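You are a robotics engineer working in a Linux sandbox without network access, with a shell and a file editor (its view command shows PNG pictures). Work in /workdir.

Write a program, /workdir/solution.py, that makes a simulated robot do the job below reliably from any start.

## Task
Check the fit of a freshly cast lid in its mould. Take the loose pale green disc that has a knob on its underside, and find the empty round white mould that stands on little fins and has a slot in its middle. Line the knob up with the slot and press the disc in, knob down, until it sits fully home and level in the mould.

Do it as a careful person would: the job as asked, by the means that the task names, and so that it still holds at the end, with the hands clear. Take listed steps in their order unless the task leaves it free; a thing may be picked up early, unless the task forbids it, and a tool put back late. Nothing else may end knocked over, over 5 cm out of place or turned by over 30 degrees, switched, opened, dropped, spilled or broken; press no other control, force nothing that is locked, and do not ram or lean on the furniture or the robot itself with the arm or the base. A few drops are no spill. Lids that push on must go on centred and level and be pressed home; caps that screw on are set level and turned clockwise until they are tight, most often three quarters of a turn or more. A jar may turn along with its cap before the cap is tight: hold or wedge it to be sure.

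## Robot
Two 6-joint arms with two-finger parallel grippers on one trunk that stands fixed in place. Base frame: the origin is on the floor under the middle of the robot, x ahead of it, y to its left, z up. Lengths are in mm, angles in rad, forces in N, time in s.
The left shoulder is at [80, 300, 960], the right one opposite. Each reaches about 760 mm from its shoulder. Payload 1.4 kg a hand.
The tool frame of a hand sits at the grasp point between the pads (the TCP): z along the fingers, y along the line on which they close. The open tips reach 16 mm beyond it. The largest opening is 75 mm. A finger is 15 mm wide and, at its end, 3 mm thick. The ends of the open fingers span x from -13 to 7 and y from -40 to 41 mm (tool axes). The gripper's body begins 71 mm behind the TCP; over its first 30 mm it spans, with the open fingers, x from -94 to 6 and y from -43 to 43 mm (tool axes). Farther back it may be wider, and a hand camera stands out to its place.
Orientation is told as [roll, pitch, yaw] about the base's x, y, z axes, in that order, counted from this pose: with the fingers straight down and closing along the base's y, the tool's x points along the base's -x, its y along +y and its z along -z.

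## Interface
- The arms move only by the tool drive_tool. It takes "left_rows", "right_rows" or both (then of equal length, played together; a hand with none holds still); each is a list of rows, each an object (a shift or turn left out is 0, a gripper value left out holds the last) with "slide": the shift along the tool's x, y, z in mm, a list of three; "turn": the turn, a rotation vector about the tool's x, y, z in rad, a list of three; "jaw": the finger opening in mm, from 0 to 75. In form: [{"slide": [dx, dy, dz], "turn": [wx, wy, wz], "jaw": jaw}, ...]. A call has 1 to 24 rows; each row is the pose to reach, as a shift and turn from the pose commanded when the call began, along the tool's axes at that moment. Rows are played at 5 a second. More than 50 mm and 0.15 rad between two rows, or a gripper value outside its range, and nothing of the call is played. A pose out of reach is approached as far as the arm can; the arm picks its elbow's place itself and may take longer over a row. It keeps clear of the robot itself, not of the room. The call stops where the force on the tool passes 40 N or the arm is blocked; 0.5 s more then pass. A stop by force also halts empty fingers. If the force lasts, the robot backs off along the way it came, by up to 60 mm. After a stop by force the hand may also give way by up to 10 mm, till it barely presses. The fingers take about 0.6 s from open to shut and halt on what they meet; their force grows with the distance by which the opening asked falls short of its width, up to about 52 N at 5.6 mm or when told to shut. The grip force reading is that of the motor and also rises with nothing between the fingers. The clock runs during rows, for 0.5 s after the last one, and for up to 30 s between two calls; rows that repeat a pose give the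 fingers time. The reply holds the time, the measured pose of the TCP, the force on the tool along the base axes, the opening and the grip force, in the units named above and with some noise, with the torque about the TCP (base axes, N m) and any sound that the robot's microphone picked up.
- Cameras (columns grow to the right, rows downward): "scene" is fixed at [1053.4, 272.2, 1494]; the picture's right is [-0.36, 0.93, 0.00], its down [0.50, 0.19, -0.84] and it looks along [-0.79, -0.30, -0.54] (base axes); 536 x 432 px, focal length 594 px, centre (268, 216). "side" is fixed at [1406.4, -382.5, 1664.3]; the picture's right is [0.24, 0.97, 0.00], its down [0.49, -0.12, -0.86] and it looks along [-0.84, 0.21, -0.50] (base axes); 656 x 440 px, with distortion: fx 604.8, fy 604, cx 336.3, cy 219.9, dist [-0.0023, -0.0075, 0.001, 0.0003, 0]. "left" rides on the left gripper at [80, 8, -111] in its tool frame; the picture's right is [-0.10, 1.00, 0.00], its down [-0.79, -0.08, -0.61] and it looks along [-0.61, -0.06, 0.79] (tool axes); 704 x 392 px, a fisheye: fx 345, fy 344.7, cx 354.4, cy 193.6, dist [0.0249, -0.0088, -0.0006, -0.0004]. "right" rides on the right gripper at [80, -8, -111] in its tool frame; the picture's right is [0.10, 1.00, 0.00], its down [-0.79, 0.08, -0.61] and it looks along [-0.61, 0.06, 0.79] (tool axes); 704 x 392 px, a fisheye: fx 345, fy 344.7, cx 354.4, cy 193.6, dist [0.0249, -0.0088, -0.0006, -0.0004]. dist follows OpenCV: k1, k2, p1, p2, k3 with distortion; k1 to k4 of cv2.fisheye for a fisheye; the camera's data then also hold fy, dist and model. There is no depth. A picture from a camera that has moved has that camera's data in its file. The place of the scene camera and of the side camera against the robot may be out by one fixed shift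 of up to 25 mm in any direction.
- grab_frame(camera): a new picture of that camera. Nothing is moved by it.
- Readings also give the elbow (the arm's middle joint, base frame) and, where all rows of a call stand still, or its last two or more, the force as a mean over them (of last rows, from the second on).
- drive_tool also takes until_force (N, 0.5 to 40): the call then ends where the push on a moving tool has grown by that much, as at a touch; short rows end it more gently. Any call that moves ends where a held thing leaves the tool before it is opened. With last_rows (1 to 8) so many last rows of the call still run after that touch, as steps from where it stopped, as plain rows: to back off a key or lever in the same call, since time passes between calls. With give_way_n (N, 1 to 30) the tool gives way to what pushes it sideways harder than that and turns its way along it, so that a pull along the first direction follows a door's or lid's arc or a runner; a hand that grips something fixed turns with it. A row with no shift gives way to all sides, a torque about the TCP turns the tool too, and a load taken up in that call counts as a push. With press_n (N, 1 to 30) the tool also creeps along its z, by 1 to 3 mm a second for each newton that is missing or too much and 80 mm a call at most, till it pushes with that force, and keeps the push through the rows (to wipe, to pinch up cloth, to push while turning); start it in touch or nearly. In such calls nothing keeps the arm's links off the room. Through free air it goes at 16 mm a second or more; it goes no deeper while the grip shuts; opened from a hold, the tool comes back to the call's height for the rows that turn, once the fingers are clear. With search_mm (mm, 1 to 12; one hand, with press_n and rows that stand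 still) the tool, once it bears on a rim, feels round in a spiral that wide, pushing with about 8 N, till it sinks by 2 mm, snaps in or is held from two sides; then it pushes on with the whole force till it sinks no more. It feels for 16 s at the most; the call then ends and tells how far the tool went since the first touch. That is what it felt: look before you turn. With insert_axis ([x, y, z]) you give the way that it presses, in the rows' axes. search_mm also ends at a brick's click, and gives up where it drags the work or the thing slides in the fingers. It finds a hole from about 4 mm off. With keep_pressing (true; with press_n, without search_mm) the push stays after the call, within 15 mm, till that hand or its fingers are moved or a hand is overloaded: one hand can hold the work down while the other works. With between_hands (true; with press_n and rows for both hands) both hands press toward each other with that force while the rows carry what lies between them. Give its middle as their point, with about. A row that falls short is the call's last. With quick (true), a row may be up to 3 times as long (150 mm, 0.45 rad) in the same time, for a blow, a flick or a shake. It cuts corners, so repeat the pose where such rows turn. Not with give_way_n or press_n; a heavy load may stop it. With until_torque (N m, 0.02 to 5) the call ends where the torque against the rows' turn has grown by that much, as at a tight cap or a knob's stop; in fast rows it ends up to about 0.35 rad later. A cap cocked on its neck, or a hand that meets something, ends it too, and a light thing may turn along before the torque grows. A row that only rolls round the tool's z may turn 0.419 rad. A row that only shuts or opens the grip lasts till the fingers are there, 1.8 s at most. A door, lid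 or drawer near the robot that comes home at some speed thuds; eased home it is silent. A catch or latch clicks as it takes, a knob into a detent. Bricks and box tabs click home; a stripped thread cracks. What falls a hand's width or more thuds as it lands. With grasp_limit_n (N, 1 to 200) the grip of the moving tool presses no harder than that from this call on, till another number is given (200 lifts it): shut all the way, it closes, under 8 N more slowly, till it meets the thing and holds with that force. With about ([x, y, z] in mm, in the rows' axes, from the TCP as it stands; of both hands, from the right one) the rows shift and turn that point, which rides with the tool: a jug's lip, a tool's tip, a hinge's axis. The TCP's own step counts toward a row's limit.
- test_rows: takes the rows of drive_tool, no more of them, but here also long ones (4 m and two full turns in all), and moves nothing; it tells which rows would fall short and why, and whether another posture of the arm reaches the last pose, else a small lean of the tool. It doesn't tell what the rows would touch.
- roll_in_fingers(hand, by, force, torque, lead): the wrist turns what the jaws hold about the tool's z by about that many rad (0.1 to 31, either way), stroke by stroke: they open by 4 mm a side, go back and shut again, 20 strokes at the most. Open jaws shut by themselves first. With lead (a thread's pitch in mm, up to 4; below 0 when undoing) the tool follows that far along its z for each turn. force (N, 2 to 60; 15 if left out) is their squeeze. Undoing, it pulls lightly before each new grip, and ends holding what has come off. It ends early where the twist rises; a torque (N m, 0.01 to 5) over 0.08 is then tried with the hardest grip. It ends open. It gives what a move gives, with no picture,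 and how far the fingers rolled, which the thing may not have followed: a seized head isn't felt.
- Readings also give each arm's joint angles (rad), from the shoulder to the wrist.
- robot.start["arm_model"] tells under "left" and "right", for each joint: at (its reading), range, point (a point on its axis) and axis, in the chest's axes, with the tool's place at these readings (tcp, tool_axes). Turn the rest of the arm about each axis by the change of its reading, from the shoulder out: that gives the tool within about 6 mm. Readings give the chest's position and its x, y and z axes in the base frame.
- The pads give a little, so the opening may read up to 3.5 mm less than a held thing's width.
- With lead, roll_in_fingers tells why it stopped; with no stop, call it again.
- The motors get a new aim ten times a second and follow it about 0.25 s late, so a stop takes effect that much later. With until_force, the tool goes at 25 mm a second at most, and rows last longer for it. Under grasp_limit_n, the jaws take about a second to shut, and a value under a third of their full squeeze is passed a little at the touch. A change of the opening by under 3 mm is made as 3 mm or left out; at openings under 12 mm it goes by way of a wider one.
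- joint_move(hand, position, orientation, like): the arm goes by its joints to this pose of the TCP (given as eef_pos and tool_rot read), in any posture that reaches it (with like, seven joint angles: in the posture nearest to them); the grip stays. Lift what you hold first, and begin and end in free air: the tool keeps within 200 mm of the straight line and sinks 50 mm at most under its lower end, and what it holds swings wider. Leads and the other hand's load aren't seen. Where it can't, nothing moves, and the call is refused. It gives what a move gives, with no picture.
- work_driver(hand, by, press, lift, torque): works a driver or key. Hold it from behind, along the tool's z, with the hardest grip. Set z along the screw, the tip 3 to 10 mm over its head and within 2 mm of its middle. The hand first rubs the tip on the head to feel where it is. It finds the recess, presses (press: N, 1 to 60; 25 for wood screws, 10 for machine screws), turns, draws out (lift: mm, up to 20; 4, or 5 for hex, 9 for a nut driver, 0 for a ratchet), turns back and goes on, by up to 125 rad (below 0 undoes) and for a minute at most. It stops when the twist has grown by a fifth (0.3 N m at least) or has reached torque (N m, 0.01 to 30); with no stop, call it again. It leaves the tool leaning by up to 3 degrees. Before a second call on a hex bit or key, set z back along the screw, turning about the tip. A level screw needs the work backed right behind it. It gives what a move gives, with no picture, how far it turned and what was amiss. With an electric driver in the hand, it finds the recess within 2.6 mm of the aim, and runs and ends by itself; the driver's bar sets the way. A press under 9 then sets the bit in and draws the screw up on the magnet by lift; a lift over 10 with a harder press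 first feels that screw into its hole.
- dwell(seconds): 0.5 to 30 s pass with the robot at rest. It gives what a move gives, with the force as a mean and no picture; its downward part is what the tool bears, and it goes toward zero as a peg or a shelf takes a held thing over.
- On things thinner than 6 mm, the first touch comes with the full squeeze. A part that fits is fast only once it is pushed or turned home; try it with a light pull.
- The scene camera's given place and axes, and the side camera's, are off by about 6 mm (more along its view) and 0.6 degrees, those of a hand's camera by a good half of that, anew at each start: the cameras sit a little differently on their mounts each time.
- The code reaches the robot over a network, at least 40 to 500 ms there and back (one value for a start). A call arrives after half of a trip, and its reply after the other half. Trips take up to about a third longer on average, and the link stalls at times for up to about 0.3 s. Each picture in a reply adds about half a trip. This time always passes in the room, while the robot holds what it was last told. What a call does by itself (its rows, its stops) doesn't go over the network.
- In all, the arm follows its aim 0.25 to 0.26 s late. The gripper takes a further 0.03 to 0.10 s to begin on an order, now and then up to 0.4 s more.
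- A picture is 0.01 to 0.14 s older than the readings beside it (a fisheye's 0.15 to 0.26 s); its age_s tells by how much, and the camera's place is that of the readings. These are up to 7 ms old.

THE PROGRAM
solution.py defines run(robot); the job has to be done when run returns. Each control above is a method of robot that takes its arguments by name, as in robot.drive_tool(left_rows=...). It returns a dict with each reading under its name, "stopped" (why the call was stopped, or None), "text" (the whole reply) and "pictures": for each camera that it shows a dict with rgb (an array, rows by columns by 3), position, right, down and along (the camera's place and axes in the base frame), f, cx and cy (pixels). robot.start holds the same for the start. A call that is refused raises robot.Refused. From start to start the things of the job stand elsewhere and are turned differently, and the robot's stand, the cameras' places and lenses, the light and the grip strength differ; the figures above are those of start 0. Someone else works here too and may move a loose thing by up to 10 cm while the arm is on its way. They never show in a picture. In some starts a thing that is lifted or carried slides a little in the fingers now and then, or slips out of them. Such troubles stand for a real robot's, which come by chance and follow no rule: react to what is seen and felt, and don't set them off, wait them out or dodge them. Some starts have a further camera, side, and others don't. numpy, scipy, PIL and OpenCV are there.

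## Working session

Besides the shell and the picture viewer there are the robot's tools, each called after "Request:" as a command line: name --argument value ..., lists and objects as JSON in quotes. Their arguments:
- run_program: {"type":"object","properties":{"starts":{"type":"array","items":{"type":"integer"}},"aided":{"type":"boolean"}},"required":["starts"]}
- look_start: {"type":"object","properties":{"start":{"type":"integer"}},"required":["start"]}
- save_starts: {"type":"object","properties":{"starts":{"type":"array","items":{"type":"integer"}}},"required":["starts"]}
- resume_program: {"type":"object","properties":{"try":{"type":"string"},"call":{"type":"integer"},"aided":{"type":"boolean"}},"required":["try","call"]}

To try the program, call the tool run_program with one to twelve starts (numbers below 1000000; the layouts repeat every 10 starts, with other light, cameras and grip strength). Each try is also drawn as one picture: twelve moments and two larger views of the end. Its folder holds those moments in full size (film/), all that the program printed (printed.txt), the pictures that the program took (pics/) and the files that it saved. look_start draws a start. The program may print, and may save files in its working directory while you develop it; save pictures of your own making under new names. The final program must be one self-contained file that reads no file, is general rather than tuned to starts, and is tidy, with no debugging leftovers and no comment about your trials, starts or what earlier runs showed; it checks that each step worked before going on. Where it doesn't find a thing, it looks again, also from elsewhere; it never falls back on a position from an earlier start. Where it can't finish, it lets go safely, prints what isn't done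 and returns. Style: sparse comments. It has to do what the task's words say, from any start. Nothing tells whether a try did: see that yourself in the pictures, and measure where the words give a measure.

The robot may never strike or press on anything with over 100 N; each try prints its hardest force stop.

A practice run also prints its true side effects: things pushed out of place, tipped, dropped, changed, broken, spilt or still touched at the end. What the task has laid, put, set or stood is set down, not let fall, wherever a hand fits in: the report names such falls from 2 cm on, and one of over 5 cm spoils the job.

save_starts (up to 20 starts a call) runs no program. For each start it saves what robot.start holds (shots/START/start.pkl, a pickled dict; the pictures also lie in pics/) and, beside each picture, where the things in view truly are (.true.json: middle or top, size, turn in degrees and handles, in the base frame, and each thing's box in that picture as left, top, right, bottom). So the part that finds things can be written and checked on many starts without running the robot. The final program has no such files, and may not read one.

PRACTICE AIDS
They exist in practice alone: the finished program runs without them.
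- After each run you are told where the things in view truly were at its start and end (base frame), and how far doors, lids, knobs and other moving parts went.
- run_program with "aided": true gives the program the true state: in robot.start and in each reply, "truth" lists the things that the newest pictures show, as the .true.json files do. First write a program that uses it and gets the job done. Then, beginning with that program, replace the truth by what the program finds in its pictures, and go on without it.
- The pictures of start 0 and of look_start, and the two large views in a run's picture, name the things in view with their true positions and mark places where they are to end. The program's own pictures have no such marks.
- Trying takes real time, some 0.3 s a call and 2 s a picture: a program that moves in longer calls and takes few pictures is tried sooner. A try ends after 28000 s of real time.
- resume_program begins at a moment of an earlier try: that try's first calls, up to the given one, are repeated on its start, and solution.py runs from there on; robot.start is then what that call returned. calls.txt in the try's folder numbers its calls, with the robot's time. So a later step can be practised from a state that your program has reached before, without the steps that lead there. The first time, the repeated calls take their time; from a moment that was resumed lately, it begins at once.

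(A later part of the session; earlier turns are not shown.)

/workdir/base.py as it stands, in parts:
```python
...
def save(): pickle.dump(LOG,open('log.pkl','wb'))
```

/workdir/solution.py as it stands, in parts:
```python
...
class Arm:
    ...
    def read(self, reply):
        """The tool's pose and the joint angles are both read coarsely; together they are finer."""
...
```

View /workdir/v/a.png

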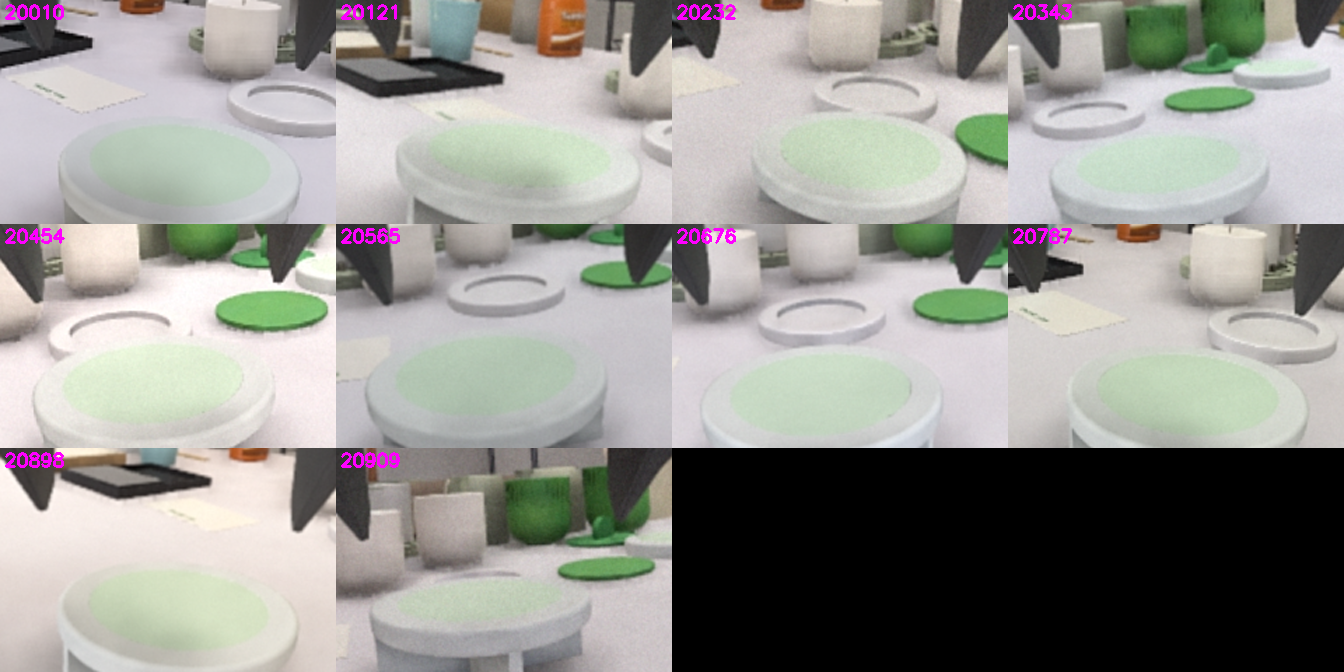

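View /workdir/runs/041_start20909/film.png

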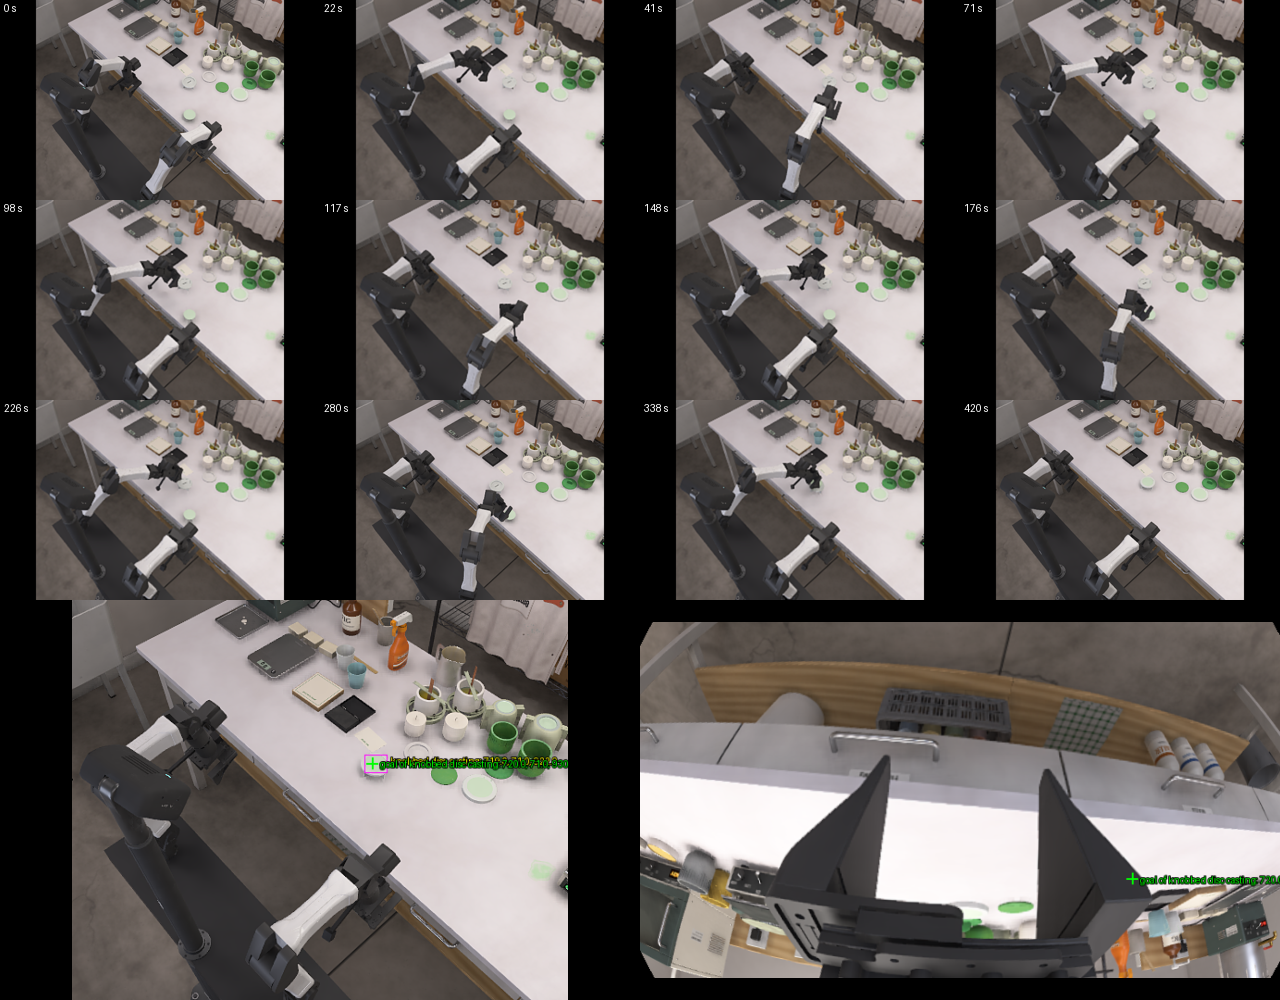

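```bash
cd /workdir && sed -n 25,58p runs/041_start20909/calls.txt | cut -c1-200; ls runs/041_start20909/pics | grep png | tr '\n' ' '; cat runs/041_start20909/printed.txt
```

```text
25 70.7 s drive_tool
26 72.7 s drive_tool
27 72.9 s grab_frame
28 77.2 s drive_tool
29 77.3 s grab_frame
30 80.7 s drive_tool
31 80.9 s grab_frame
32 83.0 s drive_tool
33 83.2 s grab_frame
34 85.4 s drive_tool
35 85.5 s grab_frame
36 87.5 s drive_tool
37 87.7 s grab_frame
38 89.8 s drive_tool
39 89.9 s grab_frame
40 93.5 s drive_tool
41 98.2 s drive_tool
42 98.3 s grab_frame
43 104.3 s drive_tool
44 106.2 s drive_tool
45 110.6 s drive_tool
46 110.8 s grab_frame
47 116.6 s drive_tool
48 116.8 s grab_frame
49 123.1 s drive_tool
50 125.4 s drive_tool
51 125.5 s grab_frame
52 131.9 s drive_tool
53 133.5 s drive_tool
54 139.0 s drive_tool
55 140.9 s drive_tool
56 141.0 s grab_frame
57 145.2 s drive_tool
58 145.4 s grab_frame
000_left.png 000_right.png 000_scene.png 000_side.png 001_left.png 002_right.png 009_scene.png 010_side.png 014_left.png 018_scene.png 019_side.png 022_right.png 025_right.png 029_right.png 036_left.png 039_left.png 041_left.png 044_left.png 046_left.png 048_left.png 051_left.png 055_left.png 061_right.png 064_right.png 068_right.png 075_left.png 077_left.png 084_right.png 087_right.png 091_right.png 093_right.png 097_right.png 102_right.png 108_left.png 111_left.png 113_left.png 115_left.png 117_left.png 119_left.png 126_left.png 131_right.png 133_right.png 137_right.png 138_scene.png 139_side.png 141_right.png 146_left.png 148_left.png 151_left.png 154_left.png 156_left.png 158_left.png 161_left.png 163_left.png 166_left.png 168_left.png 170_left.png 172_left.png 174_left.png 176_left.png 178_left.png 180_left.png 183_left.png 185_left.png 187_left.png 189_left.png 193_left.png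 196_left.png 201_left.png 204_left.png 210_left.png Setback: the left arm was stopped: stopped in row 10 (left hand): the held thing left the tool; the commanded pose is now the measured one
Setback: the mould has moved
The disc sits home and level in the mould.
```

```bash
cd /workdir && python3 - <<'E'
from PIL import Image, ImageDraw
names='036 039 041 044 046 048 051 055 075 077 108 111 113 115 117 119'.split()
W,H=352,196
im=Image.new('RGB',(W*4,H*4))
for i,n in enumerate(names):
    a=Image.open(f'runs/041_start20909/pics/{n}_left.png').convert('RGB').resize((W,H))
    ImageDraw.Draw(a).text((3,3),n,fill=(255,0,255))
    im.paste(a,(i%4*W,i//4*H))
im.save('v/a.png')
E
```

```text
(no output)
```

View /workdir/v/a.png

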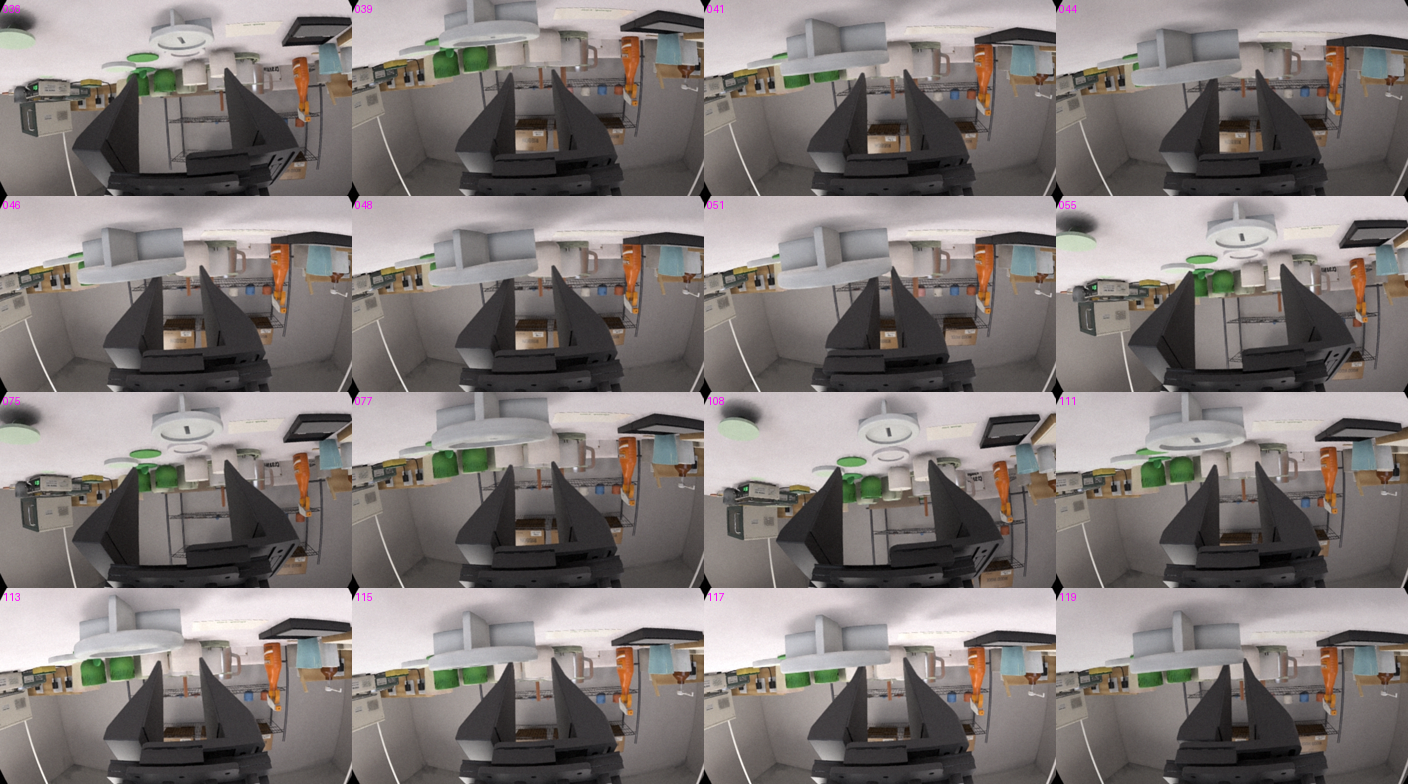

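```bash
cd /workdir && cat src/b_vision.py; python3 - <<'E'
import ast,re
s=open('solution.py').read()
t=ast.parse(s)
names=set()
for n in ast.walk(t):
    if isinstance(n,(ast.FunctionDef,ast.ClassDef)): names.add(n.name)
    if isinstance(n,ast.Name) and isinstance(n.ctx,ast.Store): names.add(n.id)
    if isinstance(n,ast.Attribute) and isinstance(n.ctx,ast.Store): names.add(n.attr)
for n in sorted(names):
    if len(re.findall(r'\b'+n+r'\b',s))<2: print('unused',n)
E
```

```text
# An outline model maps the eye's place to rows of point (3), tangent (3), weight and polarity.

def edge(P, T, weight=1.0, polarity=0):
    return np.column_stack([P, T, np.broadcast_to(weight, len(P)), np.full(len(P), polarity)])


def segment(a, b, n):
    a, b = np.array(a, float), np.array(b, float)
    return a + np.outer((np.arange(n) + 0.5) / n, b - a), np.tile((b - a) / n, (n, 1))


def crossing(P, eye, z):
    """Radius at which the line of sight to P crosses the level z; nan if it doesn't."""
    s = (z - P[:, 2]) / (eye[2] - P[:, 2] + 1e-9)
    return np.where((s > 0) & (s < 1), norm((P + s[:, None] * (eye - P))[:, :2], axis=1), np.nan)


RING = np.array([heading(a) for a in (np.arange(120) + 0.5) * math.pi / 60])
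ROUND = np.cross(Z, RING) * math.pi / 60
ARCH = np.array([[KNOB_LONG * math.cos(a), 0, -DISC_T - KNOB_DEEP * math.sin(a)] for a in np.linspace(0, math.pi, 41)])


def mould_model(eye):
    P = RING * RECESS_R
    far = ((P - eye) * RING).sum(1) > 0.15 * norm(eye)
    floor = P - Z * RECESS_D
    parts = [edge(P, ROUND * RECESS_R, far & (eye[2] > 8), 1),
             edge(floor, ROUND * RECESS_R, far & (crossing(floor, eye, 0) < RECESS_R - 0.3), -1)]
    corners = np.array([[1, 1, 1], [-1, 1, 1], [-1, -1, 1], [1, -1, 1], [1, 1, 1]]) * [SLOT_LONG, SLOT_WIDE, -RECESS_D]
    for i in range(4):
        P, T = segment(corners[i], corners[i + 1], 4 if i % 2 else 16)
        parts.append(edge(P, T, 1.5 * (crossing(P, eye, 0) < RECESS_R - 1), 1))
    r = MOULD_R - BEVEL
    for z, up in ((-BEVEL, 1), (BEVEL - PLATE_T, -1)):
        P = RING * r + Z * z
        a, b = ((eye - P) * RING).sum(1), (eye[2] - z) * up
        graze = np.arctan2(b, a) - np.sign(b) * np.arccos(np.clip(BEVEL / np.hypot(a, b), 0, 1))
        P = P + BEVEL * (RING * np.cos(graze)[:, None] + np.outer(np.sin(graze) * up, Z))
        parts.append(edge(P, ROUND * r, 0.7 * ((graze > 0) & (graze < math.pi / 2))))
    parts.append(flanks(eye, MOULD_R, -BEVEL, BEVEL - PLATE_T))
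    for k in range(4):
        Q = rot(Z * k * math.pi / 2)
        e = eye @ Q
        for y in (FIN_THICK, -FIN_THICK):
            for upright, (P, T) in enumerate([segment((25, y, -MOULD_H), (FIN_R, y, -MOULD_H), 10),
                                              segment((FIN_R, y, 1 - MOULD_H), (FIN_R, y, -PLATE_T - 1), 12)]):
                facing = e[1] * np.sign(y) > FIN_THICK + 2 or (upright and e[0] > FIN_R)
                behind = (e[0] < 0) & (abs(y + P[:, 0] / (P[:, 0] - e[0] + 1e-9) * (e[1] - y)) < FIN_R + 2)
                behind |= crossing(P, e, 1.5 - PLATE_T) < MOULD_R + 1
                parts.append(edge(P @ Q.T, T @ Q.T, 0.7 * (facing & ~behind)))
    return np.vstack(parts)


def flanks(eye, r, top, bottom):
    a, b = math.atan2(eye[1], eye[0]), math.acos(min(1, r / (norm(eye[:2]) + 1e-9)))
    sides = r * heading(a + b), r * heading(a - b)
    return np.vstack([edge(*segment(p + Z * top, p + Z * bottom, 4), 1.5) for p in sides])


def plate_model(eye):
    P = RING * DISC_R
    near = ((eye - P) * RING).sum(1) > 0
    return np.vstack([edge(P, ROUND * DISC_R, near | (eye[2] > 0)),
                      edge(P - Z * DISC_T, ROUND * DISC_R, near | (eye[2] < -DISC_T)),
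                      flanks(eye, DISC_R, -0.6, 0.6 - DISC_T)])


def knob_model(eye):
    T, parts = np.diff(ARCH, axis=0), []
    for side in (1, -1):
        P = ARCH[1:] - T / 2 + Y * side * KNOB_THICK
        face, band = eye[1] * side > KNOB_THICK, ((eye - P) * np.cross(T, Y)).sum(1) > 0
        under_plate = crossing(P, eye, -DISC_T) < DISC_R + 1
        parts.append(edge(P, T, (face | band) * np.where(face & band, 0.6, 1) * ~under_plate))
    return np.vstack(parts)


def disc_model(eye):
    return np.vstack([plate_model(eye), knob_model(eye)])


def held_model(eye):
    """Seen edge on, the disc tells its distance by its width alone."""
    return np.vstack([disc_model(eye)] + [flanks(eye, DISC_R, -0.6, 0.6 - DISC_T)] * 3)


def surround_model(eye):
    return edge(RING * MOULD_R - Z * BEVEL, ROUND * MOULD_R)


def finger_model(jaw):
    parts = []
    for side in (1, -1):
        V = (FINGER + Y * jaw / 2) * [1, side, 1]
        parts += [edge(*segment(*V[i:i + 2][::side], n), 1, -1) for i, n in enumerate((20, 6, 4, 14, 14))]
    return lambda eye: np.vstack(parts)


def in_mould(P):
    r, z = np.hypot(P[..., 0], P[..., 1]), P[..., 2]
    return (r < MOULD_R + 0.5) & (z > -PLATE_T) & (z < 0.3) & ~((r < RECESS_R - 0.3) & (z > 0.3 - RECESS_D))


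def in_disc(P):
    x, y, z = np.moveaxis(P, -1, 0)
    knob = (abs(y) < KNOB_THICK + 1.5) & (np.hypot(x / (KNOB_LONG + 1), (z + DISC_T) / (KNOB_DEEP + 1)) < 1)
    return (z < 1) & (knob | (np.hypot(x, y) < DISC_R + 1) & (z > -DISC_T - 1))


class Fit:
    """A model's pose in a camera's frame; score is the share of its visible outline that lies on edges."""

    def __init__(self, T, score=0.0, mass=0.0, seen=0.0, info=np.zeros((6, 6))):
        self.T, self.score, self.mass, self.seen, self.info = T, score, mass, seen, info


def stiffness(shift, angle):
    return np.diag(1 / np.concatenate([np.broadcast_to(shift, 3), np.broadcast_to(angle, 3)]) ** 2.0)


class View:
    PAD = 200

    def __init__(self, picture):
        self.rgb = np.asarray(picture["rgb"]).astype(np.float32)
        U, _, V = np.linalg.svd(np.column_stack([picture["right"], picture["down"], picture["along"]]))
        self.given = pose(picture["position"], U @ V)
        self.f = np.array([picture["f"], picture.get("fy", picture["f"])])
        self.centre = np.array([picture["cx"], picture["cy"]])
        self.fisheye = picture.get("model") == "fisheye"
        dist = list(picture.get("dist", [0, 0]))
        self.lens = (dist if self.fisheye else dist[:2])[::-1] + [1]
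        mix = np.array([[0.3, 0.5, 0.2], [-0.5, 1, -0.5], [0.4, 0, -0.4]], np.float32)
        self.tones = cv2.GaussianBlur(self.rgb @ mix.T, (0, 0), 0.7)
        self.tones[..., 1:] = 1.5 * cv2.GaussianBlur(self.tones[..., 1:], (0, 0), 1.0)
        self.gx, self.gy = cv2.Scharr(self.tones, -1, 1, 0) / 32, cv2.Scharr(self.tones, -1, 0, 1) / 32
        self.noise = float(np.median(abs(self.gx[..., 0])))
        red, green, blue = np.log(cv2.GaussianBlur(self.rgb, (0, 0), 1.2) + 4).transpose(2, 0, 1)
        green, bench = green - (red + blue) / 2, self.tones[..., 0] >= np.percentile(self.tones[..., 0], 75)
        self.green, self.light = green - np.median(green[bench]), self.tones[..., 0] / np.median(self.tones[bench, 0])
        self.blown = cv2.erode(np.uint8(cv2.blur(self.rgb, (3, 3)).min(2) > 246), np.ones((3, 3)))
        self.free = np.zeros(self.rgb.shape[:2], np.uint8)
        self.free[3:-3, 3:-3] = 2
        self.mount, self.jaw, self.solids, self.maps = np.eye(4), 0.0, {}, None

    def project(self, P):
        r = np.maximum(np.hypot(P[..., 0], P[..., 1]), 1e-9)
        t = np.arctan2(r, P[..., 2]) if self.fisheye else r / np.maximum(P[..., 2], 1)
        return P[..., :2] * (t * np.polyval(self.lens, np.minimum(t, 2) ** 2) / r)[..., None] * self.f + self.centre

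    def ray(self, uv):
        x = (uv - self.centre) / self.f
        t = d = max(norm(x), 1e-9)
        for _ in range(4):
            t = d / np.polyval(self.lens, min(t, 2) ** 2)
        t = t if self.fisheye else math.atan(t)
        return np.append(x * math.sin(t) / d, math.cos(t))

    def mask_hand(self, mount, jaw):
        """In free, 0 is out of sight, 1 a finger and 2 open view."""
        self.mount, self.jaw = mount, jaw
        finger = np.vstack([[-45, 1, -58], FINGER, [7, 26, -58]]) + Y * jaw / 2
        body = np.array([[11, -72, -54], [11, 72, -54], [11, 72, -110], [11, -72, -110]])
        for V, value in ((finger, 1), (finger * [1, -1, 1], 1), (body, 0)):
            P = np.vstack([segment(a, b, 12)[0] for a, b in zip(V, np.roll(V, 1, 0))])
            shape = cv2.fillPoly(np.zeros_like(self.free), [np.int32(self.project(apply(inv(mount), P)))], 1)
            covered = cv2.dilate(shape, np.ones((9, 9))) > 0
            self.free[covered] = np.minimum(self.free[covered], value)

    def without_mould(self, T):
        """This view with the edges of the mould at T wiped out: its recess has the very outline of the disc."""
        other, wiped = copy.copy(self), np.ones(self.free.shape, np.float32)
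        for r, z in ((RECESS_R, 0), (RECESS_R, -RECESS_D), (MOULD_R - 0.5, -0.5), (MOULD_R - 0.5, 0.5 - PLATE_T)):
            cv2.polylines(wiped, [np.int32(16 * self.project(apply(T, RING * r + Z * z)))], True, 0, 3, shift=4)
        other.gx, other.gy = self.gx * wiped[..., None], self.gy * wiped[..., None]
        other.free, other.maps, other.solids = self.free * np.uint8(wiped), None, {in_mould: T}
        return other

    def at(self, image, uv):
        i = np.round(uv).astype(int)
        return image[np.clip(i[..., 1], 0, image.shape[0] - 1), np.clip(i[..., 0], 0, image.shape[1] - 1)]

    def sample(self, image, P):
        """The image's values at those of the points that are in open view."""
        uv = self.project(P)
        return self.at(image, uv)[self.visible(P, uv) & (P[:, 2] > 0)]

    def patches(self, mask, camera, level, smallest, largest):
        """Places, on the given level, of the patches in mask whose length lies within the bounds."""
        _, _, boxes, middles = cv2.connectedComponentsWithStats(np.uint8(mask & (self.free == 2)))
        for box, uv in zip(boxes[1:], middles[1:]):
            ray = camera[:3, :3] @ self.ray(uv)
            far = (level - camera[2, 3]) / min(ray[2], -1e-3)
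            if box[4] > 4 and far > 60 and smallest < max(box[2:4]) * far / self.f[0] < largest:
                yield camera[:3, 3] + far * ray

    def outline(self, model, T):
        E = model(inv(T)[:3, 3])
        E = E[E[:, 6] > 0]
        P = apply(T, E[:, :3])
        uv = self.project(P)
        d = (self.project(P + 0.01 * E[:, 3:6] @ T[:3, :3].T) - uv) * 100
        return E[:, :3], uv, unit(d)[:, ::-1] * [-1, 1], E[:, 6] * np.minimum(1, norm(d, axis=1) / 2), E[:, 7]

    def visible(self, P, uv):
        between_fingers = abs(apply(self.mount, P)[:, 1]) < self.jaw / 2 + 2.5
        ok = self.at(self.free, uv) + between_fingers >= 2
        for inside, T in self.solids.items():
            ok &= ~inside(apply(inv(T), P[:, None] - unit(P)[:, None] * np.arange(0, 105, 3)[:, None])).any(1)
        return ok

    def peaks(self, uv, normal, polarity, reach):
        """Offsets and strengths of the edges along each normal."""
        d = np.arange(-reach, reach + 0.01, 0.5)
        lines = uv[:, None] + normal[:, None] * d[:, None]
        grids = [np.float32(lines + normal[:, None, ::-1] * [k, -k]) for k in (-1.7, 0, 1.7)]
        gx, gy = (sum(cv2.remap(g, grid, None, cv2.INTER_CUBIC) for grid in grids) / 3 for g in (self.gx, self.gy))
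        nx, ny = normal.T[:, :, None, None]
        across, along = gx * nx + gy * ny, norm(gy * nx - gx * ny, axis=2)[:, 1:-1]
        g = np.where(polarity[:, None] != 0, np.maximum(0, across[..., 0] * polarity[:, None]), norm(across, axis=2))
        left, mid, right = g[:, :-2], g[:, 1:-1], g[:, 2:]
        peak = (mid > left) & (mid >= right)
        offset = d[1:-1] + peak * 0.25 * (left - right) / np.minimum(left - 2 * mid + right, -1e-6)
        q = np.maximum(mid - 1.5 * along, 0) ** 2
        return offset, peak * q / (q + (1 + 2.1 * self.noise) ** 2)

    def refine(self, model, T, prior=stiffness(30, 0.2), widths=(3, 2, 1.3, 0.9, 0.6), guess=None):
        guess = T if guess is None else guess
        for width in widths:
            P, uv, normal, weight, polarity = self.outline(model, T)
            ok = self.visible(apply(T, P), uv)
            if ok.sum() < 15:
                return Fit(T)
            seen = weight[ok].sum() / weight.sum()
            P, uv, normal, weight, polarity = P[ok], uv[ok], normal[ok], weight[ok], polarity[ok]
            nudged = [self.project(apply(T @ twist(e * 1e-4), P)) for e in np.eye(6)]
            J = np.column_stack([((there - uv) * normal).sum(1) * 1e4 for there in nudged])
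            offset, strength = self.peaks(uv, normal, polarity, math.ceil(2.5 * width) + 1)
            x, back = np.zeros(6), prior @ diff(T, guess)
            for _ in range(6):
                match = strength * np.exp(-0.5 * ((offset - (J @ x)[:, None]) / width) ** 2)
                total = match.sum(1)
                W = weight * total / (total + 0.25) / max(width, 1) ** 2
                info = J.T @ (J * W[:, None])
                x = np.linalg.solve(info + prior, J.T @ (W * (match * offset).sum(1) / (total + 1e-9)) + back)
            T = T @ twist(x)
        # Where the picture is blown out, no edge is to be expected.
        mass, due = float(weight @ match.max(1)), float(weight @ (1 - 0.75 * self.at(self.blown, uv)))
        return Fit(T, mass / due, mass, seen, info)

    def evidence(self, model, T, width=0.7):
        """Outline found on edges, less a charge for outline that is missing."""
        P, uv, normal, weight, polarity = self.outline(model, T)
        if not len(P):
            return 0.0
        offset, strength = self.peaks(uv, normal, polarity, 3)
        match = (strength * np.exp(-0.5 * (offset / width) ** 2)).max(1)
        return float((weight * self.visible(apply(T, P), uv)) @ (match - 0.25))

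    def edge_maps(self):
        if self.maps is None:
            self.maps = []
            for c, s, _ in (heading(k * math.pi / 12) for k in range(12)):
                across, along, row = self.gx * c + self.gy * s, norm(self.gy * c - self.gx * s, axis=2), []
                for g in (norm(across, axis=2), across[..., 0], -across[..., 0]):
                    q = np.maximum(g - 2 * along, 0) ** 2
                    q = (q / (q + (1 + 3 * self.noise) ** 2) * (self.free == 2)).astype(np.float32)
                    q = cv2.GaussianBlur(cv2.dilate(q, np.ones((3, 3))), (0, 0), 1.0)
                    row.append(np.pad((q - 0.6 * cv2.blur(q, (21, 21)))[::2, ::2], self.PAD))
                self.maps.append(row)
        return self.maps

    def slide(self, model, T, reach):
        """Shift the outline over the picture, by up to reach pixels, to where it fits best."""
        _, uv, normal, weight, polarity = self.outline(model, T)
        maps, r = self.edge_maps(), int(min(reach / 2, self.PAD / 2))
        way = np.round(np.arctan2(normal[:, 1], normal[:, 0]) * 12 / math.pi).astype(int) % 24
        kind = (polarity * np.where(way >= 12, -1, 1)).astype(int)
        votes = np.zeros((2 * r + 1, 2 * r + 1), np.float32)
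        cells = np.round(uv / 2).astype(int) + self.PAD
        for (u, v), k, j, w in zip(cells.tolist(), way % 12, kind, np.float32(weight)):
            m = maps[k][j]
            if r <= u < m.shape[1] - r and r <= v < m.shape[0] - r:
                votes += w * m[v - r:v + r + 1, u - r:u + r + 1]
        v, u = np.unravel_index(votes.argmax(), votes.shape)
        middle = self.project(T[:3, 3])
        swing = np.cross(self.ray(middle), self.ray(middle + [2 * (u - r), 2 * (v - r)]))
        return votes.max() / weight.sum(), turn(swing) @ T


unused run
```

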